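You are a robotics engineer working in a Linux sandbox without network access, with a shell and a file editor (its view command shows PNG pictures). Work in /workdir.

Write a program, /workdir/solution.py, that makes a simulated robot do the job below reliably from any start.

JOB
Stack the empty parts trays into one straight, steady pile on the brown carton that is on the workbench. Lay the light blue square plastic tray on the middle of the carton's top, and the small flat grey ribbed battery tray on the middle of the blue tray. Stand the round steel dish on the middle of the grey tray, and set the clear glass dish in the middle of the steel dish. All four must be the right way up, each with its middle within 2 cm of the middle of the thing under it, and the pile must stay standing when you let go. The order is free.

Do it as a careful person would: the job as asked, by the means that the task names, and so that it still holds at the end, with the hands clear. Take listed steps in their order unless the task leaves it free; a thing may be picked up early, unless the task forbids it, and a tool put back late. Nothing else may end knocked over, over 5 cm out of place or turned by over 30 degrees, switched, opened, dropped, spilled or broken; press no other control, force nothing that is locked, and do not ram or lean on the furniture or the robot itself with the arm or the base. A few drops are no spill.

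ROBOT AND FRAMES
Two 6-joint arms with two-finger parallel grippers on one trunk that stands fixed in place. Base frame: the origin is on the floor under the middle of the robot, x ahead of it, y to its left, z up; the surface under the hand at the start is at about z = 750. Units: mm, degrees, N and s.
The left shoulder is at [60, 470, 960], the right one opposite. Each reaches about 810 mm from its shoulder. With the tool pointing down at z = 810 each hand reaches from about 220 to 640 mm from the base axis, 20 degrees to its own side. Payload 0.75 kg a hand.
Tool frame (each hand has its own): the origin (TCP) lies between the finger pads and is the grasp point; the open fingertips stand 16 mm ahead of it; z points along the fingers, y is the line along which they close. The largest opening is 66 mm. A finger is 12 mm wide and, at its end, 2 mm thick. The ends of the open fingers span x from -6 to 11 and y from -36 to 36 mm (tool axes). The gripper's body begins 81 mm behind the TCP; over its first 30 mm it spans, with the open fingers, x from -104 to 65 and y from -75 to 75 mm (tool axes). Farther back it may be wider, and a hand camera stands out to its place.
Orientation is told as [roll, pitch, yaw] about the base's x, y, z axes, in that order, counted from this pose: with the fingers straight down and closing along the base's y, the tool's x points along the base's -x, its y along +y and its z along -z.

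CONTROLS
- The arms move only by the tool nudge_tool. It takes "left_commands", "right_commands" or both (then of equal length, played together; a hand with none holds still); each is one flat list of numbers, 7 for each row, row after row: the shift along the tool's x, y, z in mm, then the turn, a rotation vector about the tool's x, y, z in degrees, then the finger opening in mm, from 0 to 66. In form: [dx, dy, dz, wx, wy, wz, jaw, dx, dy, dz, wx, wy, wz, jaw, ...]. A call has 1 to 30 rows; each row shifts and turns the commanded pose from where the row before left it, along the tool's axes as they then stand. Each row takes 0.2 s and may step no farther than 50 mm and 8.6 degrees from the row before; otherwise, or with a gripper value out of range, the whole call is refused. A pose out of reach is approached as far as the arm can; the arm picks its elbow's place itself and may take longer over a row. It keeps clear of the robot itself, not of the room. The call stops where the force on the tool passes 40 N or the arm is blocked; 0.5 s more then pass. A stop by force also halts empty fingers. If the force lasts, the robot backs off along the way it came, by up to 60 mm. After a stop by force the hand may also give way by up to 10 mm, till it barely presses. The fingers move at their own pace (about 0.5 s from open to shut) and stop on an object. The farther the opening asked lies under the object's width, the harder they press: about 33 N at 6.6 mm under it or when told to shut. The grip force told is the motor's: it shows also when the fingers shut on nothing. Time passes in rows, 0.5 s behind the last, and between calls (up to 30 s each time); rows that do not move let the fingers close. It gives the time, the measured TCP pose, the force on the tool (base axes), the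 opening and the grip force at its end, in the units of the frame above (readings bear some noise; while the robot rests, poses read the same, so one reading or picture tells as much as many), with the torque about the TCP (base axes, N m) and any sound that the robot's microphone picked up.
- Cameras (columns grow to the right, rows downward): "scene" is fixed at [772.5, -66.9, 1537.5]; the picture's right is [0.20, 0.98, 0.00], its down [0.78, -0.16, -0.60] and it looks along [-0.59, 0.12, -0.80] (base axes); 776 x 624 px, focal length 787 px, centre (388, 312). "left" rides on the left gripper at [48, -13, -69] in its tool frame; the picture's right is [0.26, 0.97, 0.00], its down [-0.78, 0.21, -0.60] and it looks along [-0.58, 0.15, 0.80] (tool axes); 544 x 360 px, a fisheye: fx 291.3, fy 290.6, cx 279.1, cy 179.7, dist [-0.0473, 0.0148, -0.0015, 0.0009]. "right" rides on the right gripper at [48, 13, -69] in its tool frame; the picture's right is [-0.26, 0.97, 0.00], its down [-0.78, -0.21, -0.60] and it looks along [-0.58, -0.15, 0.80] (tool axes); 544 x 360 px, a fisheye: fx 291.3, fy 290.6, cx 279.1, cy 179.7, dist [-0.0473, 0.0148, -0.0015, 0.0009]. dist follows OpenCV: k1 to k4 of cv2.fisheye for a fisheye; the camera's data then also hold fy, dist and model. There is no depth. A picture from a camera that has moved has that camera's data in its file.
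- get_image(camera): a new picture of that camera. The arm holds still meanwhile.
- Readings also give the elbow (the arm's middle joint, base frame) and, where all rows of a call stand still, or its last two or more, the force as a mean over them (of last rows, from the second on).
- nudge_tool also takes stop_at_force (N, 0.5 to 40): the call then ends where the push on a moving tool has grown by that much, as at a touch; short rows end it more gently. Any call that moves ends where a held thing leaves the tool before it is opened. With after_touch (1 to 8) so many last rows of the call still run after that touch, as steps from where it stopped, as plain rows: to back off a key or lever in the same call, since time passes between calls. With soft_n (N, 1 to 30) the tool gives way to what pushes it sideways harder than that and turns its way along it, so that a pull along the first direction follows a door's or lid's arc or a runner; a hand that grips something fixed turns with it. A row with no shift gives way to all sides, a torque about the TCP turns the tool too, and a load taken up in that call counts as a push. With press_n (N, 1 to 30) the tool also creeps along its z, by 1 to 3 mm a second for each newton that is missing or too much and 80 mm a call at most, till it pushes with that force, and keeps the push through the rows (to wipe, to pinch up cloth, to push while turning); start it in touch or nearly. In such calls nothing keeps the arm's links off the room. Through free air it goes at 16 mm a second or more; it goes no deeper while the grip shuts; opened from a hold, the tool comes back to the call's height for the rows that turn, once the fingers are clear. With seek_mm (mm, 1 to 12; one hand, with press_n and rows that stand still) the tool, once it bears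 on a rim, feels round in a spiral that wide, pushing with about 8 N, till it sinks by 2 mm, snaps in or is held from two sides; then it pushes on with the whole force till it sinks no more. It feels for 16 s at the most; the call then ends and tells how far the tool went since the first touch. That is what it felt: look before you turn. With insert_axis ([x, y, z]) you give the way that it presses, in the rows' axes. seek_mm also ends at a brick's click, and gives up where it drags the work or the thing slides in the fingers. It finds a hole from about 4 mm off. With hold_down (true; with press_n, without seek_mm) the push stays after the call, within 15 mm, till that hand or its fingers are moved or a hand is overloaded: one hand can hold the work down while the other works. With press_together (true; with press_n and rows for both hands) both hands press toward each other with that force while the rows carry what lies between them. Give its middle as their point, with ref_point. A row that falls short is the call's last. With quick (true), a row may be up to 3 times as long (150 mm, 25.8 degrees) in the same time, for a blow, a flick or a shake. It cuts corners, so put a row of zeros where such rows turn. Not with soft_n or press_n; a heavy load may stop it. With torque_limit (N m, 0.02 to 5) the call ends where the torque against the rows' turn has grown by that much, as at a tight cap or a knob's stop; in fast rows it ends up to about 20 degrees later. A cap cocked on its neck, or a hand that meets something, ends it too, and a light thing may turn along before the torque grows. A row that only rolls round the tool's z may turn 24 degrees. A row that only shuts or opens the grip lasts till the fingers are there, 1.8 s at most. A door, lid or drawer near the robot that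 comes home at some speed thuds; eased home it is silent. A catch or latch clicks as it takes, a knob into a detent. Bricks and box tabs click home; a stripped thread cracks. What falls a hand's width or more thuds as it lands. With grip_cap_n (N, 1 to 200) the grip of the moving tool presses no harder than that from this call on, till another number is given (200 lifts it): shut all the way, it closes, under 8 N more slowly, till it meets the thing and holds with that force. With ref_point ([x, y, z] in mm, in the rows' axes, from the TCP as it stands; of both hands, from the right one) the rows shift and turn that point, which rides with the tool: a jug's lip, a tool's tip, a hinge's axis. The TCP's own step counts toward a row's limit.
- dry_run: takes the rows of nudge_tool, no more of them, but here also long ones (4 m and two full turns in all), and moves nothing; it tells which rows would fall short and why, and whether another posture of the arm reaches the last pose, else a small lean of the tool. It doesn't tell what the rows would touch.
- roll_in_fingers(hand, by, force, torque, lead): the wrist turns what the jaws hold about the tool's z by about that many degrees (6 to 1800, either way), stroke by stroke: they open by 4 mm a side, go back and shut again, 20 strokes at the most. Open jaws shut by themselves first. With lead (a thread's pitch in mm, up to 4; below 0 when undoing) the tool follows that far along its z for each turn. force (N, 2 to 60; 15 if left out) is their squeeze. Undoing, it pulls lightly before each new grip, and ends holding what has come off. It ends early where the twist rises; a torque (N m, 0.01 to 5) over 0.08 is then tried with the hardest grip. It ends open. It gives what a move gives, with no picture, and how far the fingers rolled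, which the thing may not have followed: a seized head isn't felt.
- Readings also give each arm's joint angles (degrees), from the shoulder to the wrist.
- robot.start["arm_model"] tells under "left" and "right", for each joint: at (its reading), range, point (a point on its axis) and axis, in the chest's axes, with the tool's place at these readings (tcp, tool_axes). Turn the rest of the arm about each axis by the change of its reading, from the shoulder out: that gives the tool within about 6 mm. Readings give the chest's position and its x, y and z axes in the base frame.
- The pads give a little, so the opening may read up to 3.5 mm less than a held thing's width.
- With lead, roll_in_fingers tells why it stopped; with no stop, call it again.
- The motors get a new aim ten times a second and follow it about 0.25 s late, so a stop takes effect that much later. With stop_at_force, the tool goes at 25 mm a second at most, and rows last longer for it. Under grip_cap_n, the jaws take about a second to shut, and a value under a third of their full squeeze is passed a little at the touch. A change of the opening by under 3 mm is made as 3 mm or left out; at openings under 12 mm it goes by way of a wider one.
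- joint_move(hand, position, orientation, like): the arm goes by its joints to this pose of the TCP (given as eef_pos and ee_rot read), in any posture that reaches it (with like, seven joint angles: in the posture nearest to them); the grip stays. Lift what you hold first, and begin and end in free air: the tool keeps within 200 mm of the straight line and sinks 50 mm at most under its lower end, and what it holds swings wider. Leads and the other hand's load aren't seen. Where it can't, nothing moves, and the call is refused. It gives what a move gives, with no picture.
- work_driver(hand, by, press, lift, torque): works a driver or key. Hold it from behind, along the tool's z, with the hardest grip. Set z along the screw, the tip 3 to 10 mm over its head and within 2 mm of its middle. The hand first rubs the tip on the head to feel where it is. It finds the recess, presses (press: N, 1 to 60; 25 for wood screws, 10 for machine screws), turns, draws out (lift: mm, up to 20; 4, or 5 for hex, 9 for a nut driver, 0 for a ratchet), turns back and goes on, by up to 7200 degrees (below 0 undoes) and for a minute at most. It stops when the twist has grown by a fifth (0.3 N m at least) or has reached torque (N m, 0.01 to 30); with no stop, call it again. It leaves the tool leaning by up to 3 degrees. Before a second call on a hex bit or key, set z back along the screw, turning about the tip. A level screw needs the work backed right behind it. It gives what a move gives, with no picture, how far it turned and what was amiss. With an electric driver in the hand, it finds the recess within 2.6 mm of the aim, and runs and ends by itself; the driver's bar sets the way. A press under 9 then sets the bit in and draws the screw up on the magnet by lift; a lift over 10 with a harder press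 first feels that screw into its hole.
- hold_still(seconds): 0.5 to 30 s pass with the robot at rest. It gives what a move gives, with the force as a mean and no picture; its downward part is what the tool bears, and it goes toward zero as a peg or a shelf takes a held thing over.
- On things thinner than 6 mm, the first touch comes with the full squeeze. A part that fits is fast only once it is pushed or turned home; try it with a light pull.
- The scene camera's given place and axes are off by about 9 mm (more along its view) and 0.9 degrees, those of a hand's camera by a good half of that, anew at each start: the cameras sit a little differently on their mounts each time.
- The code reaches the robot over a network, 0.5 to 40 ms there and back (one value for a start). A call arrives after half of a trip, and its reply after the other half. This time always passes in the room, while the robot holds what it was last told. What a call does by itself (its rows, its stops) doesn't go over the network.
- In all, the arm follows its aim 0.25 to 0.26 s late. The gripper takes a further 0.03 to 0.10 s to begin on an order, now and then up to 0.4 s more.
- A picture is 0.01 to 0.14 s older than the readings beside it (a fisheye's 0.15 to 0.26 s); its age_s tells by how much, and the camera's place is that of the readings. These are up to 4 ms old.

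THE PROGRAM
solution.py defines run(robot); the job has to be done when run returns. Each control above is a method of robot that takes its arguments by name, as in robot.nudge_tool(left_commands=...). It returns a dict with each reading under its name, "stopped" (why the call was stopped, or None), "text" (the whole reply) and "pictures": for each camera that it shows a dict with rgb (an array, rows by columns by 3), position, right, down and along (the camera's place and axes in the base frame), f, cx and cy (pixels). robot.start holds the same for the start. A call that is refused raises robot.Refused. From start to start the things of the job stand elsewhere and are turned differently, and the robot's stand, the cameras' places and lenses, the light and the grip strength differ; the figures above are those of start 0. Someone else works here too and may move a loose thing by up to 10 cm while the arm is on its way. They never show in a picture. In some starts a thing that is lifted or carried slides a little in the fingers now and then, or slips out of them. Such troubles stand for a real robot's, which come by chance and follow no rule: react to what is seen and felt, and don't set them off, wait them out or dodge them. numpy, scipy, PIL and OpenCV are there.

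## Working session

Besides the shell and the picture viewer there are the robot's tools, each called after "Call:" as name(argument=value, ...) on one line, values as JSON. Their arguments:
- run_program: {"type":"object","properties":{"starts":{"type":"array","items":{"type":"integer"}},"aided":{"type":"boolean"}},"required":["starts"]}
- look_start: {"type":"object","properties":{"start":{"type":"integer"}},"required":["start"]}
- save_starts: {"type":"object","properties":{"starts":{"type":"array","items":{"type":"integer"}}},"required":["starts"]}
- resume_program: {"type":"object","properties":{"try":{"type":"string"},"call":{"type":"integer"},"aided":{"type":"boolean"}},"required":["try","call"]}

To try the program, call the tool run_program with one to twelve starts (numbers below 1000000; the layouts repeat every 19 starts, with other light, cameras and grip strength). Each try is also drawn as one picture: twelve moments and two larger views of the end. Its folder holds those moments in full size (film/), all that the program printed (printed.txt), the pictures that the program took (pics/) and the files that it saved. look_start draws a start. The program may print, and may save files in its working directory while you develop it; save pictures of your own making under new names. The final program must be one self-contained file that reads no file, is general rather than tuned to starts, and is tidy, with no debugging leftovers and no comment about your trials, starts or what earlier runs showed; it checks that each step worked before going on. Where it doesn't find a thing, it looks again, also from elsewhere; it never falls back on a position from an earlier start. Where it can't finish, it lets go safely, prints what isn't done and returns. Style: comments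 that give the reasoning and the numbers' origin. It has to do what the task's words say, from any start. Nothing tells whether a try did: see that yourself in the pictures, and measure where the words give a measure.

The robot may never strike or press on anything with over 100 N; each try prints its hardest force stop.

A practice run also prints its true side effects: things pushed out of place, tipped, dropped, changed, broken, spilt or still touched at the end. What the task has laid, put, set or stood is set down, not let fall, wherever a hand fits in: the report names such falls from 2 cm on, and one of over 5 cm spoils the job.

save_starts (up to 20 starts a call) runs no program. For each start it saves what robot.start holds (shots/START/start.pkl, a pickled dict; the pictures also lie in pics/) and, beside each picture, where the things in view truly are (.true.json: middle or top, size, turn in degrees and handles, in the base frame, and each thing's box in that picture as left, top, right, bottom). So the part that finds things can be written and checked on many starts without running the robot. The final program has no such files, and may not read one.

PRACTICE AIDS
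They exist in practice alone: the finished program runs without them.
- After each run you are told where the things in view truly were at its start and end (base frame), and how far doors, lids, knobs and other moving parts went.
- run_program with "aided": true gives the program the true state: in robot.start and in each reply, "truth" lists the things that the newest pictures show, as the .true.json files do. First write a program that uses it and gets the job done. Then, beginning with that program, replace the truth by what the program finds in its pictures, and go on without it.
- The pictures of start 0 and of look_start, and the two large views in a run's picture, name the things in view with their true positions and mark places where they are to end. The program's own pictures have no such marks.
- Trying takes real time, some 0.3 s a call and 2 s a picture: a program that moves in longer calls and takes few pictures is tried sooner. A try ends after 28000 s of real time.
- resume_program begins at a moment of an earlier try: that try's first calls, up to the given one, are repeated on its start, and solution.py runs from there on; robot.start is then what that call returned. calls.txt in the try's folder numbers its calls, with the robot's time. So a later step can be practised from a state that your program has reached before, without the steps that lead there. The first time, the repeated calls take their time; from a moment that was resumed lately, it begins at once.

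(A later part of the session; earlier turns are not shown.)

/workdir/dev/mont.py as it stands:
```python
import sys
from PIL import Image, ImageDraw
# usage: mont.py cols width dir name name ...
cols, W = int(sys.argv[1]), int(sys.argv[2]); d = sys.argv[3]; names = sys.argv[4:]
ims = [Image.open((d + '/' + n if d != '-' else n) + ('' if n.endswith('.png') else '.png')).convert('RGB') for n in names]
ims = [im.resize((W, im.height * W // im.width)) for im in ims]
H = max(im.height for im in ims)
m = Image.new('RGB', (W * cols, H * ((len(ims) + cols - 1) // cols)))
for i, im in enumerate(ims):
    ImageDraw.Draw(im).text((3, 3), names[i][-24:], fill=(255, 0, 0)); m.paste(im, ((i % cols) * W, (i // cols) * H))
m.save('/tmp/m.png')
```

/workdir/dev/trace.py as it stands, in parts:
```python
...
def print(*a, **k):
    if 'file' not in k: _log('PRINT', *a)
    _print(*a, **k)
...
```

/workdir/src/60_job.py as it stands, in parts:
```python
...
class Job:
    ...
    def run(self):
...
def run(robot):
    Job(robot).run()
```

Call:
run_program(starts=[300,301,302,303,304,305,306,307,308,309,310,311])

```text
start 300: the program ran to its end; ended at 194 s after 133 calls; force stops 0; side effects: none; picture: runs/026_start300/film.png
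truly, at the start (base frame, mm): board holder middle [450.0, 270.0, 797.0], turned 180.0 degrees; sensor board carton middle [459.0, 101.0, 775.0], turned 4.0 degrees; battery tray middle [437.0, -40.0, 754.0], turned 180.0 degrees; steel parts dish middle [458.0, -314.0, 763.0], turned -177.0 degrees; glass dish middle [307.0, 183.0, 766.0], turned -128.0 degrees; wire reel middle [450.0, 270.0, 770.0], turned 180.0 degrees; solder wire dispenser middle [536.0, -128.0, 758.0], turned 2.0 degrees; sensor board middle [620.0, -130.0, 756.0], turned -96.0 degrees; controller board middle [620.0, 0.0, 758.0], turned -83.0 degrees; cross screwdriver middle [640.0, 185.0, 765.0], turned -175.0 degrees; soldering iron cord middle [621.0, -338.0, 757.0]; fume extractor switch middle [753.0, -163.0, 883.0], turned to -12.0 degrees (shut -12.0, open 12.0)
truly, at the end (base frame, mm): board holder middle [460.0, 99.0, 807.0], turned 94.0 degrees; sensor board carton middle [459.0, 101.0, 775.0], turned 4.0 degrees; battery tray middle [456.0, 98.0, 813.0], turned -177.0 degrees; steel parts dish middle [457.0, 100.0, 830.0], turned -72.0 degrees; glass dish middle [457.0, 100.0, 848.0], turned 172.0 degrees; wire reel middle [450.0, 270.0, 770.0], turned 180.0 degrees; cartridge fuse middle [545.0, -500.0, 753.0], turned -11.0 degrees; cartridge fuse middle [545.0, -550.0, 753.0], turned -11.0 degrees; magnifying glass middle [620.0, 500.0, 759.0], turned -160.0 degrees; soldering iron cord middle [621.0, -338.0, 757.0]; usb stick middle [588.0, -591.0, 754.0], turned -110.0 degrees; solder wire dispenser middle [536.0, -128.0, 758.0], turned 2.0 degrees; rechargeable battery middle [650.0, -440.0, 757.0], turned 180.0 degrees; leather desk pad middle [424.0, -738.0, 751.0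], turned -179.0 degrees; rechargeable battery middle [630.0, -630.0, 757.0], turned 180.0 degrees; rechargeable battery middle [650.0, -600.0, 757.0], turned 180.0 degrees
truly, parts that move: fume extractor switch turns from -12 (shut) to 12 (open) degrees: -12 at the start, -12 to -12 on the way, -12 at the end; extractor rotor turns from 0 (shut) to 360 (open) degrees: 0 at the start, 0 to 0 on the way, 0 at the end; temperature knob turns from 0 (shut) to 240 (open) degrees: 0 at the start, 0 to 0 on the way, 0 at the end

start 301: the program ran to its end; ended at 226 s after 155 calls; force stops 0; side effects: none; picture: runs/026_start301/film.png
truly, at the start (base frame, mm): board holder middle [450.0, 270.0, 797.0], turned -180.0 degrees; sensor board carton middle [446.0, 24.0, 775.0], turned 105.0 degrees; battery tray middle [446.0, -147.0, 754.0], turned -180.0 degrees; steel parts dish middle [417.0, -275.0, 763.0], turned 124.0 degrees; glass dish middle [293.0, 109.0, 766.0], turned -81.0 degrees; solder wire dispenser middle [536.0, -127.0, 758.0], turned 2.0 degrees; sensor board middle [620.0, -130.0, 756.0], turned -96.0 degrees; controller board middle [620.0, 0.0, 758.0], turned -83.0 degrees; soldering iron cord middle [621.0, -338.0, 757.0]; fume extractor switch middle [753.0, -163.0, 883.0], turned to -12.0 degrees (shut -12.0, open 12.0); soldering iron middle [728.0, -239.0, 794.0], turned -90.0 degrees; wire reel middle [450.0, 270.0, 770.0], turned 180.0 degrees; extractor rotor middle [778.0, -120.0, 815.0], turned to 0.0 degrees (shut 0.0, open 360.0); fume extractor middle [785.0, -120.0, 824.0], turned -90.0 degrees; soldering iron stand middle [755.0, -240.0, 779.0], turned 180.0 degrees; cartridge fuse middle [545.0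, -500.0, 753.0], turned -11.0 degrees
truly, at the end (base frame, mm): board holder middle [445.0, 23.0, 807.0], turned 105.0 degrees; sensor board carton middle [446.0, 24.0, 775.0], turned 105.0 degrees; battery tray middle [445.0, 25.0, 813.0], turned -166.0 degrees; steel parts dish middle [445.0, 27.0, 830.0], turned -164.0 degrees; glass dish middle [446.0, 27.0, 848.0], turned -123.0 degrees; wire reel middle [450.0, 270.0, 770.0], turned 180.0 degrees; cartridge fuse middle [545.0, -500.0, 753.0], turned -11.0 degrees; cartridge fuse middle [545.0, -550.0, 753.0], turned -11.0 degrees; magnifying glass middle [620.0, 500.0, 759.0], turned -160.0 degrees; soldering iron cord middle [621.0, -338.0, 757.0]; usb stick middle [589.0, -591.0, 754.0], turned -110.0 degrees; solder wire dispenser middle [536.0, -127.0, 758.0], turned 2.0 degrees; rechargeable battery middle [650.0, -440.0, 757.0], turned -180.0 degrees; leather desk pad middle [425.0, -738.0, 751.0], turned -179.0 degrees; rechargeable battery middle [630.0, -630.0, 757.0], turned -180.0 degrees; rechargeable battery middle [650.0, -600.0, 757.0], turned -180.0 degrees
truly, parts that move: fume extractor switch turns from -12 (shut) to 12 (open) degrees: -12 at the start, -12 to -12 on the way, -12 at the end; extractor rotor turns from 0 (shut) to 360 (open) degrees: 0 at the start, 0 to 0 on the way, 0 at the end
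Trouble: the glass dish is no longer under the hand.

start 302: the program ran to its end; ended at 209 s after 152 calls; force stops 0; side effects: none; picture: runs/026_start302/film.png
truly, at the start (base frame, mm): board holder middle [450.0, 270.0, 797.0], turned -180.0 degrees; sensor board carton middle [486.0, 39.0, 775.0], turned 89.0 degrees; battery tray middle [399.0, -99.0, 754.0], turned -180.0 degrees; steel parts dish middle [328.0, -250.0, 763.0], turned 170.0 degrees; glass dish middle [371.0, 163.0, 766.0], turned -160.0 degrees; wire reel middle [450.0, 270.0, 770.0], turned 180.0 degrees; solder wire dispenser middle [536.0, -127.0, 758.0], turned 2.0 degrees; cross screwdriver middle [640.0, 185.0, 765.0], turned -175.0 degrees; controller board middle [620.0, 0.0, 758.0], turned -83.0 degrees
truly, at the end (base frame, mm): board holder middle [486.0, 38.0, 807.0], turned 134.0 degrees; sensor board carton middle [486.0, 39.0, 775.0], turned 89.0 degrees; battery tray middle [483.0, 39.0, 813.0], turned -136.0 degrees; steel parts dish middle [484.0, 42.0, 830.0], turned -102.0 degrees; glass dish middle [484.0, 42.0, 848.0], turned 156.0 degrees; wire reel middle [450.0, 270.0, 770.0], turned -180.0 degrees; cartridge fuse middle [545.0, -500.0, 753.0], turned -11.0 degrees; cartridge fuse middle [545.0, -550.0, 753.0], turned -11.0 degrees; magnifying glass middle [620.0, 500.0, 759.0], turned -160.0 degrees; soldering iron cord middle [621.0, -338.0, 757.0]; solder wire dispenser middle [536.0, -127.0, 758.0], turned 2.0 degrees; usb stick middle [589.0, -591.0, 754.0], turned -110.0 degrees; rechargeable battery middle [650.0, -440.0, 757.0], turned -180.0 degrees; leather desk pad middle [425.0, -738.0, 751.0], turned -179.0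 degrees; cross screwdriver middle [640.0, 185.0, 765.0], turned -175.0 degrees
truly, parts that move: fume extractor switch turns from -12 (shut) to 12 (open) degrees: -12 at the start, -12 to -12 on the way, -12 at the end; extractor rotor turns from 0 (shut) to 360 (open) degrees: 0 at the start, 0 to 0 on the way, 0 at the end

start 303: the program ran to its end; ended at 186 s after 128 calls; force stops 0; side effects: none; picture: runs/026_start303/film.png
truly, at the start (base frame, mm): board holder middle [500.0, 320.0, 797.0], turned 180.0 degrees; sensor board carton middle [444.0, 76.0, 775.0], turned 89.0 degrees; battery tray middle [412.0, -94.0, 754.0], turned 180.0 degrees; steel parts dish middle [448.0, -278.0, 763.0], turned -87.0 degrees; glass dish middle [374.0, 256.0, 766.0], turned -60.0 degrees; wire reel middle [500.0, 320.0, 770.0], turned 180.0 degrees; solder wire dispenser middle [586.0, -78.0, 758.0], turned 2.0 degrees; controller board middle [670.0, 50.0, 758.0], turned -83.0 degrees
truly, at the end (base frame, mm): board holder middle [445.0, 75.0, 807.0], turned 135.0 degrees; sensor board carton middle [444.0, 76.0, 775.0], turned 89.0 degrees; battery tray middle [445.0, 76.0, 813.0], turned -135.0 degrees; steel parts dish middle [446.0, 76.0, 830.0], turned 16.0 degrees; glass dish middle [446.0, 76.0, 848.0], turned -118.0 degrees; wire reel middle [500.0, 320.0, 770.0], turned 180.0 degrees; cartridge fuse middle [595.0, -450.0, 753.0], turned -11.0 degrees; cartridge fuse middle [595.0, -500.0, 753.0], turned -11.0 degrees; leather desk pad middle [474.0, -688.0, 751.0], turned -179.0 degrees; usb stick middle [639.0, -541.0, 754.0], turned -110.0 degrees; magnifying glass middle [670.0, 550.0, 759.0], turned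 -160.0 degrees; soldering iron cord middle [671.0, -288.0, 757.0]; rechargeable battery middle [700.0, -390.0, 757.0], turned 180.0 degrees
truly, parts that move: fume extractor switch turns from -12 (shut) to 12 (open) degrees: -12 at the start, -12 to -12 on the way, -12 at the end; extractor rotor turns from 0 (shut) to 360 (open) degrees: 0 at the start, 0 to 0 on the way, 0 at the end; temperature knob turns from 0 (shut) to 240 (open) degrees: 0 at the start, 0 to 0 on the way, 0 at the end

start 304: the program ran to its end; ended at 211 s after 142 calls; force stops 0; side effects: none; picture: runs/026_start304/film.png
truly, at the start (base frame, mm): board holder middle [400.0, 270.0, 797.0], turned -180.0 degrees; sensor board carton middle [420.0, 50.0, 775.0], turned -180.0 degrees; battery tray middle [298.0, -72.0, 754.0], turned -180.0 degrees; steel parts dish middle [381.0, -229.0, 763.0], turned 96.0 degrees; glass dish middle [296.0, 124.0, 766.0], turned 165.0 degrees; wire reel middle [400.0, 270.0, 770.0], turned 180.0 degrees; solder wire dispenser middle [486.0, -127.0, 758.0], turned 2.0 degrees; sensor board middle [570.0, -130.0, 756.0], turned -96.0 degrees; controller board middle [570.0, 0.0, 758.0], turned -83.0 degrees; cross screwdriver middle [590.0, 185.0, 765.0], turned -175.0 degrees; fume extractor switch middle [703.0, -163.0, 883.0], turned to -12.0 degrees (shut -12.0, open 12.0); soldering iron middle [678.0, -239.0, 794.0], turned -90.0 degrees; soldering iron cord middle [571.0, -338.0, 757.0]; antistatic brush middle [672.0, 110.0, 756.0], turned -172.0 degrees; extractor rotor middle [728.0, -120.0, 815.0], turned to 0.0 degrees (shut 0.0, open 360.0); fume extractor middle [735.0, -120.0, 824.0], turned -90.0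 degrees
truly, at the end (base frame, mm): board holder middle [420.0, 50.0, 807.0], turned 180.0 degrees; sensor board carton middle [420.0, 50.0, 775.0], turned -180.0 degrees; battery tray middle [422.0, 49.0, 813.0], turned 90.0 degrees; steel parts dish middle [422.0, 49.0, 830.0], turned 171.0 degrees; glass dish middle [422.0, 49.0, 848.0], turned 73.0 degrees; wire reel middle [400.0, 270.0, 770.0], turned 180.0 degrees; cartridge fuse middle [495.0, -500.0, 753.0], turned -11.0 degrees; cartridge fuse middle [495.0, -550.0, 753.0], turned -11.0 degrees; soldering iron cord middle [571.0, -338.0, 757.0]; rechargeable battery middle [600.0, -440.0, 757.0], turned -180.0 degrees; usb stick middle [539.0, -591.0, 754.0], turned -110.0 degrees; solder wire dispenser middle [486.0, -127.0, 758.0], turned 2.0 degrees; leather desk pad middle [375.0, -738.0, 751.0], turned -179.0 degrees; cross screwdriver middle [590.0, 185.0, 765.0], turned -175.0 degrees; rechargeable battery middle [600.0, -600.0, 757.0], turned -180.0 degrees; rechargeable battery middle [580.0, -630.0, 757.0], turned -180.0 degrees
truly, parts that move: fume extractor switch turns from -12 (shut) to 12 (open) degrees: -12 at the start, -12 to -12 on the way, -12 at the end; extractor rotor turns from 0 (shut) to 360 (open) degrees: 0 at the start, 0 to 0 on the way, 0 at the end; temperature knob turns from 0 (shut) to 240 (open) degrees: 0 at the start, 0 to 0 on the way, 0 at the end; soldering station switch turns from -12 (shut) to 12 (open) degrees: -12 at the start, -12 to -12 on the way, -12 at the end

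start 305: the program ran to its end; ended at 198 s after 134 calls; force stops 0; side effects: none; picture: runs/026_start305/film.png
truly, at the start (base frame, mm): board holder middle [400.0, 320.0, 797.0], turned 180.0 degrees; sensor board carton middle [435.0, 67.0, 775.0], turned 92.0 degrees; battery tray middle [287.0, -80.0, 754.0], turned 180.0 degrees; steel parts dish middle [431.0, -207.0, 763.0], turned 91.0 degrees; glass dish middle [260.0, 85.0, 766.0], turned 139.0 degrees; wire reel middle [400.0, 320.0, 770.0], turned 180.0 degrees; solder wire dispenser middle [486.0, -78.0, 758.0], turned 2.0 degrees; cross screwdriver middle [590.0, 235.0, 765.0], turned -175.0 degrees; sensor board middle [570.0, -80.0, 756.0], turned -96.0 degrees; soldering iron cord middle [571.0, -288.0, 757.0]; controller board middle [570.0, 50.0, 758.0], turned -83.0 degrees; fume extractor switch middle [703.0, -113.0, 883.0], turned to -12.0 degrees (shut -12.0, open 12.0); soldering iron middle [677.0, -190.0, 794.0], turned -90.0 degrees; antistatic brush middle [672.0, 160.0, 756.0], turned -172.0 degrees; magnifying glass middle [570.0, 550.0, 759.0], turned -160.0 degrees; extractor rotor middle [728.0, -70.0, 815.0], turned to 0.0 degrees (shut 0.0, open 360.0)
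truly, at the end (base frame, mm): board holder middle [435.0, 67.0, 807.0], turned -178.0 degrees; sensor board carton middle [435.0, 67.0, 775.0], turned 92.0 degrees; battery tray middle [436.0, 64.0, 813.0], turned 91.0 degrees; steel parts dish middle [430.0, 64.0, 830.0], turned 167.0 degrees; glass dish middle [430.0, 64.0, 848.0], turned -141.0 degrees; wire reel middle [400.0, 320.0, 770.0], turned 180.0 degrees; cartridge fuse middle [495.0, -450.0, 753.0], turned -11.0 degrees; cartridge fuse middle [495.0, -500.0, 753.0], turned -11.0 degrees; usb stick middle [539.0, -541.0, 754.0], turned -110.0 degrees; soldering iron cord middle [571.0, -288.0, 757.0]; rechargeable battery middle [600.0, -390.0, 757.0], turned 180.0 degrees; leather desk pad middle [374.0, -688.0, 751.0], turned -179.0 degrees; rechargeable battery middle [580.0, -580.0, 757.0], turned 180.0 degrees; rechargeable battery middle [600.0, -550.0, 757.0], turned 180.0 degrees; cross screwdriver middle [590.0, 235.0, 765.0], turned -175.0 degrees; solder wire dispenser middle [486.0, -78.0, 758.0], turned 2.0 degrees
truly, parts that move: fume extractor switch turns from -12 (shut) to 12 (open) degrees: -12 at the start, -12 to -12 on the way, -12 at the end; extractor rotor turns from 0 (shut) to 360 (open) degrees: 0 at the start, 0 to 0 on the way, 0 at the end; temperature knob turns from 0 (shut) to 240 (open) degrees: 0 at the start, 0 to 0 on the way, 0 at the end; soldering station switch turns from -12 (shut) to 12 (open) degrees: -12 at the start, -12 to -12 on the way, -12 at the end

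start 306: the program ran to its end; ended at 216 s after 148 calls; force stops 0; side effects: none; picture: runs/026_start306/film.png
truly, at the start (base frame, mm): board holder middle [500.0, 220.0, 797.0], turned 180.0 degrees; sensor board carton middle [520.0, 0.0, 775.0], turned 180.0 degrees; battery tray middle [501.0, -142.0, 754.0], turned 180.0 degrees; steel parts dish middle [332.0, -191.0, 763.0], turned -171.0 degrees; glass dish middle [394.0, -8.0, 766.0], turned 38.0 degrees; solder wire dispenser middle [586.0, -178.0, 758.0], turned 2.0 degrees; sensor board middle [670.0, -180.0, 756.0], turned -96.0 degrees; controller board middle [670.0, -50.0, 758.0], turned -83.0 degrees
truly, at the end (base frame, mm): board holder middle [522.0, 3.0, 807.0], turned 118.0 degrees; sensor board carton middle [520.0, 0.0, 775.0], turned 180.0 degrees; battery tray middle [521.0, 2.0, 813.0], turned -151.0 degrees; steel parts dish middle [520.0, 2.0, 830.0], turned -96.0 degrees; glass dish middle [520.0, 2.0, 848.0], turned 19.0 degrees; wire reel middle [500.0, 220.0, 770.0], turned -180.0 degrees; cartridge fuse middle [595.0, -550.0, 753.0], turned -11.0 degrees; solder wire dispenser middle [586.0, -178.0, 758.0], turned 2.0 degrees; magnifying glass middle [670.0, 450.0, 759.0], turned -160.0 degrees; cartridge fuse middle [595.0, -600.0, 753.0], turned -11.0 degrees; soldering iron cord middle [671.0, -388.0, 757.0]
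truly, parts that move: fume extractor switch turns from -12 (shut) to 12 (open) degrees: -12 at the start, -12 to -12 on the way, -12 at the end; extractor rotor turns from 0 (shut) to 360 (open) degrees: 0 at the start, 0 to 0 on the way, 0 at the end

start 307: the program ran to its end; ended at 231 s after 150 calls; force stops 0; side effects: none; picture: runs/026_start307/film.png
truly, at the start (base frame, mm): board holder middle [550.0, 270.0, 797.0], turned 180.0 degrees; sensor board carton middle [523.0, 53.0, 775.0], turned 139.0 degrees; battery tray middle [527.0, -216.0, 754.0], turned 180.0 degrees; steel parts dish middle [407.0, -294.0, 763.0], turned -4.0 degrees; glass dish middle [403.0, 245.0, 766.0], turned -119.0 degrees; wire reel middle [550.0, 270.0, 770.0], turned 180.0 degrees; solder wire dispenser middle [636.0, -128.0, 758.0], turned 2.0 degrees; cross screwdriver middle [740.0, 185.0, 765.0], turned -175.0 degrees
truly, at the end (base frame, mm): board holder middle [524.0, 53.0, 807.0], turned 139.0 degrees; sensor board carton middle [523.0, 53.0, 775.0], turned 139.0 degrees; battery tray middle [524.0, 50.0, 813.0], turned -130.0 degrees; steel parts dish middle [524.0, 49.0, 830.0], turned 122.0 degrees; glass dish middle [524.0, 49.0, 848.0], turned 158.0 degrees; cartridge fuse middle [645.0, -500.0, 753.0], turned -11.0 degrees; cartridge fuse middle [645.0, -550.0, 753.0], turned -11.0 degrees
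truly, parts that move: fume extractor switch turns from -12 (shut) to 12 (open) degrees: -12 at the start, -12 to -12 on the way, -12 at the end; extractor rotor turns from 0 (shut) to 360 (open) degrees: 0 at the start, 0 to 0 on the way, 0 at the end
Trouble: the blue tray is no longer under the hand.

start 308: the program ran to its end; ended at 232 s after 151 calls; force stops 0; side effects: none; picture: runs/026_start308/film.png
truly, at the start (base frame, mm): board holder middle [400.0, 370.0, 797.0], turned 180.0 degrees; sensor board carton middle [370.0, 130.0, 775.0], turned -102.0 degrees; battery tray middle [269.0, -7.0, 754.0], turned 180.0 degrees; steel parts dish middle [251.0, -191.0, 763.0], turned -163.0 degrees; glass dish middle [306.0, 264.0, 766.0], turned -14.0 degrees; solder wire dispenser middle [486.0, -28.0, 758.0], turned 2.0 degrees; wire reel middle [400.0, 370.0, 770.0], turned 180.0 degrees; sensor board middle [570.0, -30.0, 756.0], turned -96.0 degrees; cross screwdriver middle [590.0, 285.0, 765.0], turned -175.0 degrees; controller board middle [570.0, 100.0, 758.0], turned -83.0 degrees; fume extractor switch middle [703.0, -63.0, 883.0], turned to -12.0 degrees (shut -12.0, open 12.0); soldering iron cord middle [571.0, -238.0, 757.0]; soldering iron middle [677.0, -140.0, 794.0], turned -90.0 degrees; antistatic brush middle [672.0, 210.0, 756.0], turned -172.0 degrees; extractor rotor middle [728.0, -20.0, 815.0], turned to 0.0 degrees (shut 0.0, open 360.0); fume extractor middle [735.0, -20.0, 824.0], turned -90.0 degrees
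truly, at the end (base frame, mm): board holder middle [373.0, 128.0, 807.0], turned 78.0 degrees; sensor board carton middle [370.0, 130.0, 775.0], turned -102.0 degrees; battery tray middle [377.0, 130.0, 813.0], turned -12.0 degrees; steel parts dish middle [379.0, 131.0, 830.0], turned 0.0 degrees; glass dish middle [379.0, 131.0, 848.0], turned -42.0 degrees; wire reel middle [400.0, 370.0, 770.0], turned 180.0 degrees; red test probe middle [281.0, -780.0, 756.0], turned -87.0 degrees; black test probe middle [310.0, -767.0, 756.0], turned -85.0 degrees; leather desk pad middle [374.0, -638.0, 751.0], turned -179.0 degrees; blue hook-up wire middle [363.0, -784.0, 777.0]; red hook-up wire middle [367.0, -787.0, 780.0]; black hook-up wire middle [369.0, -787.0, 777.0]; orange hook-up wire middle [375.0, -789.0, 774.0]; debug adapter middle [416.0, -713.0, 766.0], turned -180.0 degrees; teal hook-up wire middle [378.0, -790.0, 771.0]; ribbon cable middle [414.0, -737.0, 766.0], turned to -0.0 degrees (shut 0.0, open 80.0)
truly, parts that move: fume extractor switch turns from -12 (shut) to 12 (open) degrees: -12 at the start, -12 to -12 on the way, -12 at the end; extractor rotor turns from 0 (shut) to 360 (open) degrees: 0 at the start, 0 to 0 on the way, 0 at the end; ribbon cable turns from 0 (shut) to 80 (open) degrees: -0 at the start, -0.2 to -0 on the way, -0 at the end; needle post two turns from 0 (shut) to 25 (open) degrees: 0.1 at the start, 0.1 to 0.1 on the way, 0.1 at the end; needle post four turns from 0 (shut) to 25 (open) degrees: 0 at the start, 0 to 0 on the way, 0 at the end; ribbon cable turns from 0 (shut) to 80 (open) degrees: -0.1 at the start, -0.1 to -0.1 on the way, -0.1 at the end; ribbon cable turns from 0 (shut) to 80 (open) degrees: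 0.2 at the start, 0.2 to 0.2 on the way, 0.2 at the end; ribbon cable turns from 0 (shut) to 80 (open) degrees: -0.2 at the start, -0.2 to -0.2 on the way, -0.2 at the end
Trouble: the grey tray is no longer under the hand.

start 309: the program ran to its end; ended at 196 s after 134 calls; force stops 0; side effects: none; picture: runs/026_start309/film.png
truly, at the start (base frame, mm): board holder middle [500.0, 220.0, 797.0], turned 180.0 degrees; sensor board carton middle [510.0, 65.0, 775.0], turned 5.0 degrees; battery tray middle [526.0, -162.0, 754.0], turned 180.0 degrees; steel parts dish middle [439.0, -372.0, 763.0], turned -169.0 degrees; glass dish middle [330.0, 103.0, 766.0], turned -79.0 degrees; solder wire dispenser middle [586.0, -178.0, 758.0], turned 2.0 degrees; wire reel middle [500.0, 220.0, 770.0], turned 180.0 degrees; sensor board middle [670.0, -180.0, 756.0], turned -96.0 degrees; controller board middle [670.0, -50.0, 758.0], turned -83.0 degrees; soldering iron cord middle [671.0, -388.0, 757.0]; soldering iron middle [777.0, -290.0, 794.0], turned -90.0 degrees; fume extractor switch middle [803.0, -213.0, 883.0], turned to -12.0 degrees (shut -12.0, open 12.0)
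truly, at the end (base frame, mm): board holder middle [511.0, 64.0, 807.0], turned 139.0 degrees; sensor board carton middle [510.0, 65.0, 775.0], turned 5.0 degrees; battery tray middle [510.0, 61.0, 813.0], turned -131.0 degrees; steel parts dish middle [514.0, 62.0, 830.0], turned -29.0 degrees; glass dish middle [514.0, 62.0, 848.0], turned -137.0 degrees; wire reel middle [500.0, 220.0, 770.0], turned 180.0 degrees; cartridge fuse middle [595.0, -550.0, 753.0], turned -11.0 degrees; magnifying glass middle [670.0, 450.0, 759.0], turned -160.0 degrees; solder wire dispenser middle [586.0, -178.0, 758.0], turned 2.0 degrees; cartridge fuse middle [595.0, -600.0, 753.0], turned -11.0 degrees; soldering iron cord middle [671.0, -388.0, 757.0]
truly, parts that move: fume extractor switch turns from -12 (shut) to 12 (open) degrees: -12 at the start, -12 to -12 on the way, -12 at the end; extractor rotor turns from 0 (shut) to 360 (open) degrees: 0 at the start, 0 to 0 on the way, 0 at the end; temperature knob turns from 0 (shut) to 240 (open) degrees: 0 at the start, 0 to 0 on the way, 0 at the end; soldering station switch turns from -12 (shut) to 12 (open) degrees: -12 at the start, -12 to -12 on the way, -12 at the end

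start 310: the program ran to its end; ended at 216 s after 153 calls; force stops 0; side effects: none; picture: runs/026_start310/film.png
truly, at the start (base frame, mm): board holder middle [500.0, 320.0, 797.0], turned 180.0 degrees; sensor board carton middle [416.0, 77.0, 775.0], turned -131.0 degrees; battery tray middle [514.0, -69.0, 754.0], turned 180.0 degrees; steel parts dish middle [424.0, -283.0, 763.0], turned -79.0 degrees; glass dish middle [378.0, 317.0, 766.0], turned -110.0 degrees; wire reel middle [500.0, 320.0, 770.0], turned 180.0 degrees; solder wire dispenser middle [586.0, -78.0, 758.0], turned 2.0 degrees; cross screwdriver middle [690.0, 235.0, 765.0], turned -175.0 degrees; controller board middle [670.0, 50.0, 758.0], turned -83.0 degrees; antistatic brush middle [772.0, 160.0, 756.0], turned -172.0 degrees
truly, at the end (base frame, mm): board holder middle [418.0, 78.0, 807.0], turned 138.0 degrees; sensor board carton middle [416.0, 77.0, 775.0], turned -131.0 degrees; battery tray middle [417.0, 78.0, 813.0], turned -132.0 degrees; steel parts dish middle [418.0, 80.0, 830.0], turned 14.0 degrees; glass dish middle [418.0, 80.0, 848.0], turned 173.0 degrees; wire reel middle [500.0, 320.0, 770.0], turned 180.0 degrees; red test probe middle [381.0, -830.0, 756.0], turned -87.0 degrees; black test probe middle [410.0, -817.0, 756.0], turned -85.0 degrees; leather desk pad middle [474.0, -688.0, 751.0], turned -179.0 degrees; blue hook-up wire middle [463.0, -834.0, 777.0]; red hook-up wire middle [467.0, -837.0, 780.0]; black hook-up wire middle [469.0, -837.0, 777.0]; orange hook-up wire middle [475.0, -839.0, 774.0]; debug adapter middle [516.0, -763.0, 766.0], turned -180.0 degrees; teal hook-up wire middle [478.0, -840.0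, 771.0]; ribbon cable middle [514.0, -787.0, 766.0], turned to -0.0 degrees (shut 0.0, open 80.0)
truly, parts that move: ribbon cable turns from 0 (shut) to 80 (open) degrees: 0 at the start, 0 to 0 on the way, -0 at the end; fume extractor switch turns from -12 (shut) to 12 (open) degrees: -12 at the start, -12 to -12 on the way, -12 at the end; extractor rotor turns from 0 (shut) to 360 (open) degrees: 0 at the start, 0 to 0 on the way, 0 at the end

start 311: the program ran to its end; ended at 227 s after 158 calls; force stops 0; side effects: none; picture: runs/026_start311/film.png
truly, at the start (base frame, mm): board holder middle [450.0, 320.0, 797.0], turned 180.0 degrees; sensor board carton middle [424.0, 33.0, 775.0], turned 2.0 degrees; battery tray middle [477.0, -158.0, 754.0], turned 180.0 degrees; steel parts dish middle [301.0, -91.0, 763.0], turned -86.0 degrees; glass dish middle [323.0, 282.0, 766.0], turned -69.0 degrees; wire reel middle [450.0, 320.0, 770.0], turned 180.0 degrees; cross screwdriver middle [640.0, 235.0, 765.0], turned -175.0 degrees; solder wire dispenser middle [536.0, -78.0, 758.0], turned 2.0 degrees; magnifying glass middle [620.0, 550.0, 759.0], turned -160.0 degrees; sensor board middle [620.0, -80.0, 756.0], turned -96.0 degrees; antistatic brush middle [722.0, 160.0, 756.0], turned -172.0 degrees; controller board middle [620.0, 50.0, 758.0], turned -83.0 degrees; fume extractor switch middle [753.0, -113.0, 883.0], turned to -12.0 degrees (shut -12.0, open 12.0); soldering iron cord middle [621.0, -288.0, 757.0]; soldering iron middle [727.0, -190.0, 794.0], turned -90.0 degrees
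truly, at the end (base frame, mm): board holder middle [426.0, 32.0, 807.0], turned -179.0 degrees; sensor board carton middle [424.0, 33.0, 775.0], turned 2.0 degrees; battery tray middle [427.0, 32.0, 813.0], turned -89.0 degrees; steel parts dish middle [428.0, 34.0, 830.0], turned 20.0 degrees; glass dish middle [428.0, 34.0, 848.0], turned -128.0 degrees; wire reel middle [450.0, 320.0, 770.0], turned 180.0 degrees; cartridge fuse middle [545.0, -450.0, 753.0], turned -11.0 degrees; cartridge fuse middle [545.0, -500.0, 753.0], turned -11.0 degrees; leather desk pad middle [424.0, -688.0, 751.0], turned -179.0 degrees; usb stick middle [589.0, -541.0, 754.0], turned -110.0 degrees; magnifying glass middle [620.0, 550.0, 759.0], turned -160.0 degrees; soldering iron cord middle [621.0, -288.0, 757.0]; rechargeable battery middle [650.0, -390.0, 757.0], turned 180.0 degrees; rechargeable battery middle [630.0, -580.0, 757.0], turned 180.0 degrees; cross screwdriver middle [640.0, 235.0, 765.0], turned -175.0 degrees; rechargeable battery middle [650.0, -550.0, 757.0], turned 180.0 degrees
truly, parts that move: fume extractor switch turns from -12 (shut) to 12 (open) degrees: -12 at the start, -12 to -12 on the way, -12 at the end; extractor rotor turns from 0 (shut) to 360 (open) degrees: 0 at the start, 0 to 0 on the way, 0 at the end
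Trouble: the glass dish is no longer under the hand.
```

```bash
cd /workdir; python3 - <<'E'
from PIL import Image, ImageDraw
import glob
rows=[]
for n in (301,307,308,311):
    F=sorted(glob.glob(f'runs/026_start{n}/film/*.png'))
    print(n,len(F),[f.split('/')[-1] for f in F][:14])
E
```

```text
301 12 ['00_0s.png', '01_14s.png', '02_32s.png', '03_47s.png', '04_63s.png', '05_82s.png', '06_94s.png', '07_113s.png', '08_138s.png', '09_169s.png', '10_201s.png', '11_226s.png']
307 12 ['00_0s.png', '01_12s.png', '02_33s.png', '03_52s.png', '04_69s.png', '05_84s.png', '06_99s.png', '07_118s.png', '08_141s.png', '09_169s.png', '10_199s.png', '11_231s.png']
308 12 ['00_0s.png', '01_12s.png', '02_30s.png', '03_48s.png', '04_70s.png', '05_88s.png', '06_100s.png', '07_119s.png', '08_147s.png', '09_171s.png', '10_204s.png', '11_232s.png']
311 12 ['00_0s.png', '01_14s.png', '02_31s.png', '03_47s.png', '04_69s.png', '05_87s.png', '06_101s.png', '07_122s.png', '08_146s.png', '09_177s.png', '10_199s.png', '11_227s.png']
```

View /workdir/runs/026_start307/film.png

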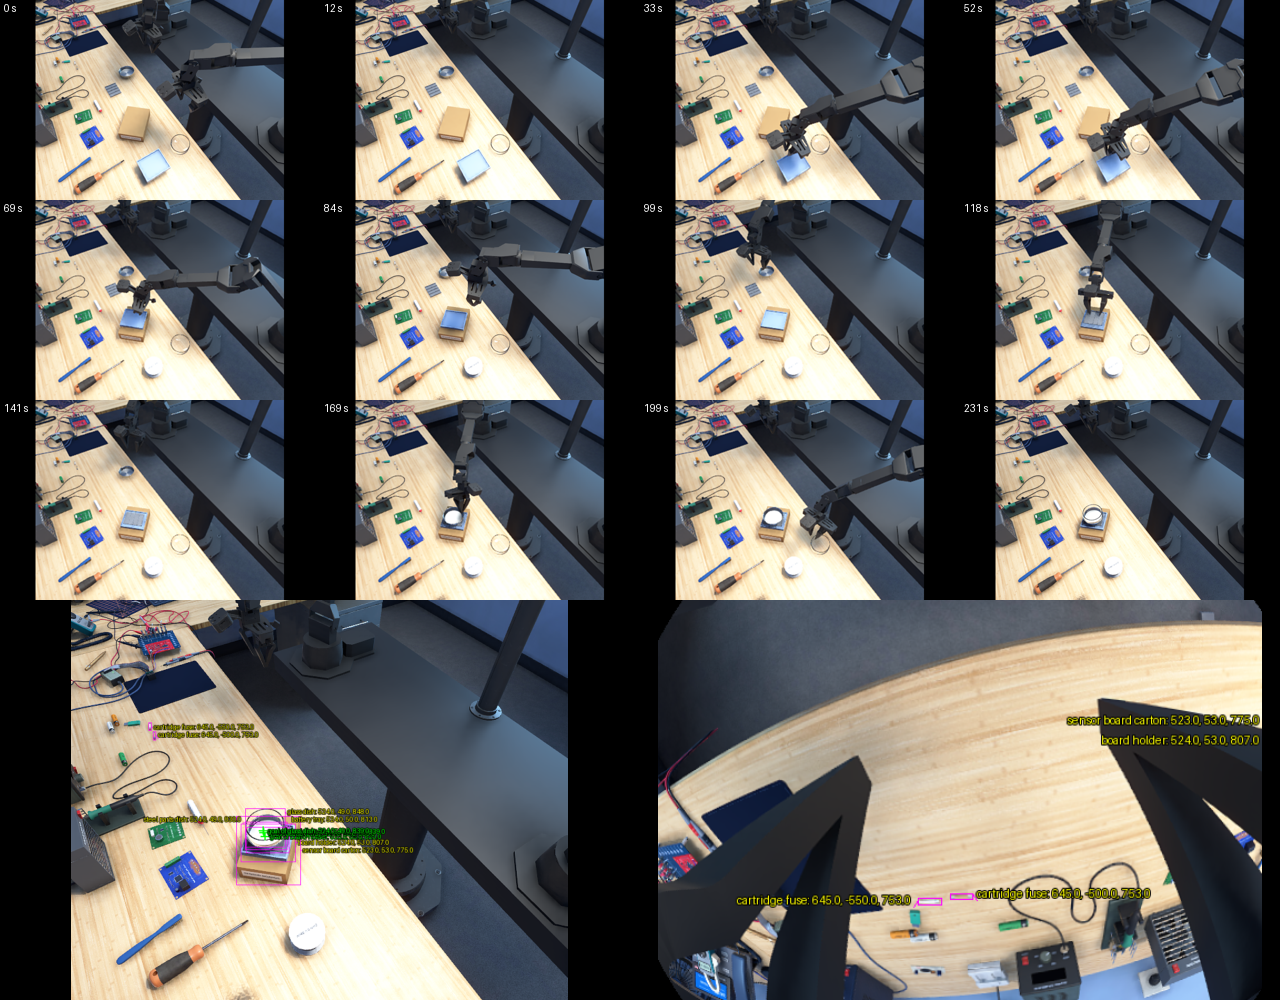

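```bash
cd /workdir; python3 - <<'E'
import glob,json,numpy as np,subprocess
out=[]
for n in (301,307,308,311):
    F=[f for f in sorted(glob.glob(f'runs/026_start{n}/pics/*.json')) if '/000_' not in f and 'scene' not in f]
    P=[np.array(json.load(open(f))['position']) for f in F]
    print(n,' '.join('%s%s(%d,%d,%d)'%(f.split('/')[-1][:3],f.split('_')[-1][0],*p) for f,p in zip(F,P)) if n in(307,) else len(F))
    # a low look followed by a high one near the pile, with no carrying in between
    print('   ',[(F[i].split('/')[-1][:-5],int(P[i][2])) for i in range(len(F)-1) if P[i][2]<935 and P[i+1][2]>P[i][2]+70 and np.linalg.norm(P[i+1][:2]-P[i][:2])>60])
E
```

```text
301 46
    [('075_right', 839), ('086_right', 878), ('109_right', 853), ('124_right', 899), ('141_left', 872), ('161_left', 856)]
307 008l(410,297,1003) 010l(382,135,1024) 013l(424,287,1005) 017l(481,216,886) 019l(480,214,873) 023l(389,133,1033) 025l(416,292,1003) 029l(480,215,886) 031l(480,216,872) 036l(480,214,880) 040l(433,62,919) 042l(433,60,896) 049l(431,61,876) 055l(433,58,881) 057l(433,57,873) 065l(390,132,1028) 070r(370,-68,998) 072r(365,-66,992) 075r(402,-258,944) 078r(426,-208,826) 081r(430,-210,811) 085r(432,-209,822) 089r(424,-28,909) 091r(449,-15,892) 097r(450,-17,872) 100r(451,-18,861) 107r(367,-73,999) 109r(365,-73,999) 112r(282,-328,959) 115r(378,-190,838) 117r(376,-193,825) 122r(371,-201,823) 126r(486,-76,922) 128r(455,-31,904) 134r(457,-32,885) 137r(457,-31,882) 144r(366,-72,999) 148l(380,133,1024) 150l(292,288,958) 153l(351,174,864) 156l(353,175,848) 160l(353,175,847) 164l(448,171,956) 166l(446,96,942) 168l(445,95,925) 170l(446,94,910) 177l(389,132,1025)
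    [('019_left', 873), ('057_left', 873), ('085_right', 822), ('100_right', 861), ('122_right', 823), ('137_right', 882), ('160_left', 847), ('170_left', 910)]
308 47
    [('040_left', 893), ('056_left', 850), ('078_left', 847), ('093_left', 891), ('120_right', 845), ('136_right', 892), ('162_left', 869), ('172_left', 929)]
311 50
    [('040_left', 891), ('072_right', 836), ('094_right', 873), ('117_right', 849), ('128_right', 901), ('147_left', 881), ('168_left', 865), ('178_left', 930)]
```

```bash
cd /workdir; python3 - <<'E'
import glob,subprocess
names=[]
for n,k in ((307,19),(301,141),(308,56),(311,147)):
    F=[f for f in sorted(glob.glob(f'runs/026_start{n}/pics/*_left.png'))]
    i=[int(f.split('/')[-1][:3]) for f in F].index(k); names+=F[i-2:i+1]+[F[i+2]]
subprocess.run(['python3','dev/mont.py','4','380','-']+names)
E
```

```text
(no output)
```

View /tmp/m.png

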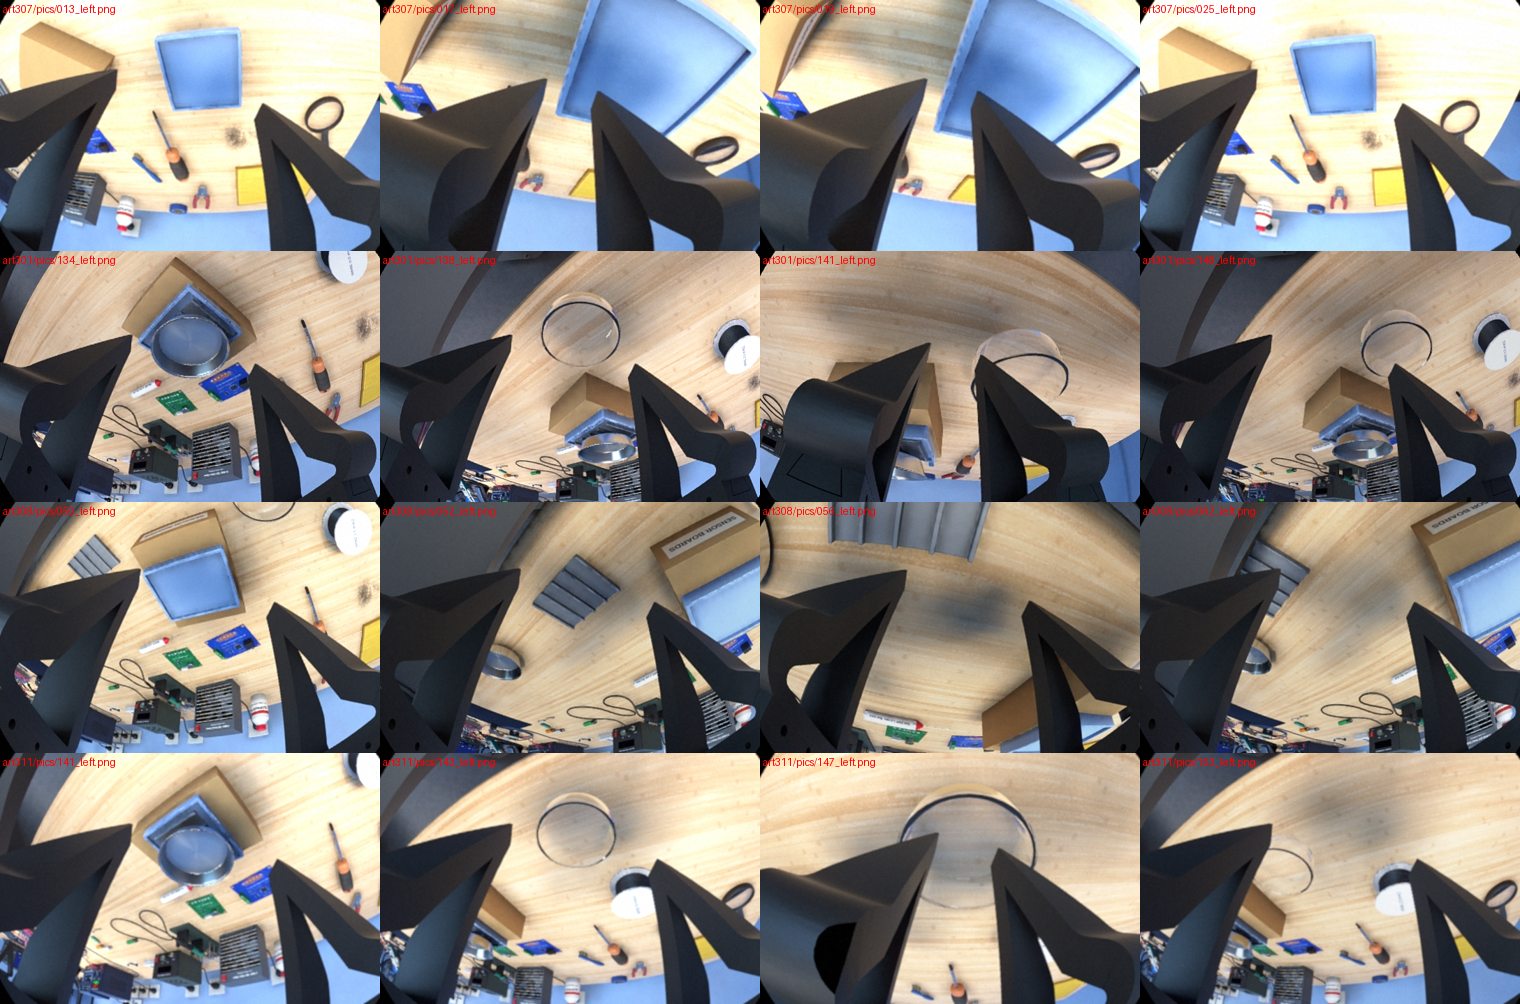

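Call:
save_starts(starts=[240,241,242,243,244,245,246,247,248,249,250,251,252,253,254,255,256,257,258,259])

```text
shots/240: start.pkl, pics/000_scene.true.json, pics/000_right.true.json, pics/000_left.true.json
shots/241: start.pkl, pics/000_scene.true.json, pics/000_right.true.json, pics/000_left.true.json
shots/242: start.pkl, pics/000_scene.true.json, pics/000_right.true.json, pics/000_left.true.json
shots/243: start.pkl, pics/000_scene.true.json, pics/000_right.true.json, pics/000_left.true.json
shots/244: start.pkl, pics/000_scene.true.json, pics/000_right.true.json, pics/000_left.true.json
shots/245: start.pkl, pics/000_scene.true.json, pics/000_right.true.json, pics/000_left.true.json
shots/246: start.pkl, pics/000_scene.true.json, pics/000_right.true.json, pics/000_left.true.json
shots/247: start.pkl, pics/000_scene.true.json, pics/000_right.true.json, pics/000_left.true.json
shots/248: start.pkl, pics/000_scene.true.json, pics/000_right.true.json, pics/000_left.true.json
shots/249: start.pkl, pics/000_scene.true.json, pics/000_right.true.json, pics/000_left.true.json
shots/250: start.pkl, pics/000_scene.true.json, pics/000_right.true.json, pics/000_left.true.json
shots/251: start.pkl, pics/000_scene.true.json, pics/000_right.true.json, pics/000_left.true.json
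shots/252: start.pkl, pics/000_scene.true.json, pics/000_right.true.json, pics/000_left.true.json
shots/253: start.pkl, pics/000_scene.true.json, pics/000_right.true.json, pics/000_left.true.json
shots/254: start.pkl, pics/000_scene.true.json, pics/000_right.true.json, pics/000_left.true.json
shots/255: start.pkl, pics/000_scene.true.json, pics/000_right.true.json, pics/000_left.true.json
shots/256: start.pkl, pics/000_scene.true.json, pics/000_right.true.json, pics/000_left.true.json
shots/257: start.pkl, pics/000_scene.true.json, pics/000_right.true.json, pics/000_left.true.json
shots/258: start.pkl, pics/000_scene.true.json, pics/000_right.true.json, pics/000_left.true.json
shots/259: start.pkl, pics/000_scene.true.json, pics/000_right.true.json, pics/000_left.true.json
```

Call:
save_starts(starts=[260,261,262,263,264,265,266,267,268,269,270,271,272,273,274,275,276,277,278,279])

```text
shots/260: start.pkl, pics/000_scene.true.json, pics/000_right.true.json, pics/000_left.true.json
shots/261: start.pkl, pics/000_scene.true.json, pics/000_right.true.json, pics/000_left.true.json
shots/262: start.pkl, pics/000_scene.true.json, pics/000_right.true.json, pics/000_left.true.json
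shots/263: start.pkl, pics/000_scene.true.json, pics/000_right.true.json, pics/000_left.true.json
shots/264: start.pkl, pics/000_scene.true.json, pics/000_right.true.json, pics/000_left.true.json
shots/265: start.pkl, pics/000_scene.true.json, pics/000_right.true.json, pics/000_left.true.json
shots/266: start.pkl, pics/000_scene.true.json, pics/000_right.true.json, pics/000_left.true.json
shots/267: start.pkl, pics/000_scene.true.json, pics/000_right.true.json, pics/000_left.true.json
shots/268: start.pkl, pics/000_scene.true.json, pics/000_right.true.json, pics/000_left.true.json
shots/269: start.pkl, pics/000_scene.true.json, pics/000_right.true.json, pics/000_left.true.json
shots/270: start.pkl, pics/000_scene.true.json, pics/000_right.true.json, pics/000_left.true.json
shots/271: start.pkl, pics/000_scene.true.json, pics/000_right.true.json, pics/000_left.true.json
shots/272: start.pkl, pics/000_scene.true.json, pics/000_right.true.json, pics/000_left.true.json
shots/273: start.pkl, pics/000_scene.true.json, pics/000_right.true.json, pics/000_left.true.json
shots/274: start.pkl, pics/000_scene.true.json, pics/000_right.true.json, pics/000_left.true.json
shots/275: start.pkl, pics/000_scene.true.json, pics/000_right.true.json, pics/000_left.true.json
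shots/276: start.pkl, pics/000_scene.true.json, pics/000_right.true.json, pics/000_left.true.json
shots/277: start.pkl, pics/000_scene.true.json, pics/000_right.true.json, pics/000_left.true.json
shots/278: start.pkl, pics/000_scene.true.json, pics/000_right.true.json, pics/000_left.true.json
shots/279: start.pkl, pics/000_scene.true.json, pics/000_right.true.json, pics/000_left.true.json
```

Call:
save_starts(starts=[280,281,282,283,284,285,286,287,288,289,290,291,292,293,294,295,296,297,298,299])

```text
shots/280: start.pkl, pics/000_scene.true.json, pics/000_right.true.json, pics/000_left.true.json
shots/281: start.pkl, pics/000_scene.true.json, pics/000_right.true.json, pics/000_left.true.json
shots/282: start.pkl, pics/000_scene.true.json, pics/000_right.true.json, pics/000_left.true.json
shots/283: start.pkl, pics/000_scene.true.json, pics/000_right.true.json, pics/000_left.true.json
shots/284: start.pkl, pics/000_scene.true.json, pics/000_right.true.json, pics/000_left.true.json
shots/285: start.pkl, pics/000_scene.true.json, pics/000_right.true.json, pics/000_left.true.json
shots/286: start.pkl, pics/000_scene.true.json, pics/000_right.true.json, pics/000_left.true.json
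shots/287: start.pkl, pics/000_scene.true.json, pics/000_right.true.json, pics/000_left.true.json
shots/288: start.pkl, pics/000_scene.true.json, pics/000_right.true.json, pics/000_left.true.json
shots/289: start.pkl, pics/000_scene.true.json, pics/000_right.true.json, pics/000_left.true.json
shots/290: start.pkl, pics/000_scene.true.json, pics/000_right.true.json, pics/000_left.true.json
shots/291: start.pkl, pics/000_scene.true.json, pics/000_right.true.json, pics/000_left.true.json
shots/292: start.pkl, pics/000_scene.true.json, pics/000_right.true.json, pics/000_left.true.json
shots/293: start.pkl, pics/000_scene.true.json, pics/000_right.true.json, pics/000_left.true.json
shots/294: start.pkl, pics/000_scene.true.json, pics/000_right.true.json, pics/000_left.true.json
shots/295: start.pkl, pics/000_scene.true.json, pics/000_right.true.json, pics/000_left.true.json
shots/296: start.pkl, pics/000_scene.true.json, pics/000_right.true.json, pics/000_left.true.json
shots/297: start.pkl, pics/000_scene.true.json, pics/000_right.true.json, pics/000_left.true.json
shots/298: start.pkl, pics/000_scene.true.json, pics/000_right.true.json, pics/000_left.true.json
shots/299: start.pkl, pics/000_scene.true.json, pics/000_right.true.json, pics/000_left.true.json
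```

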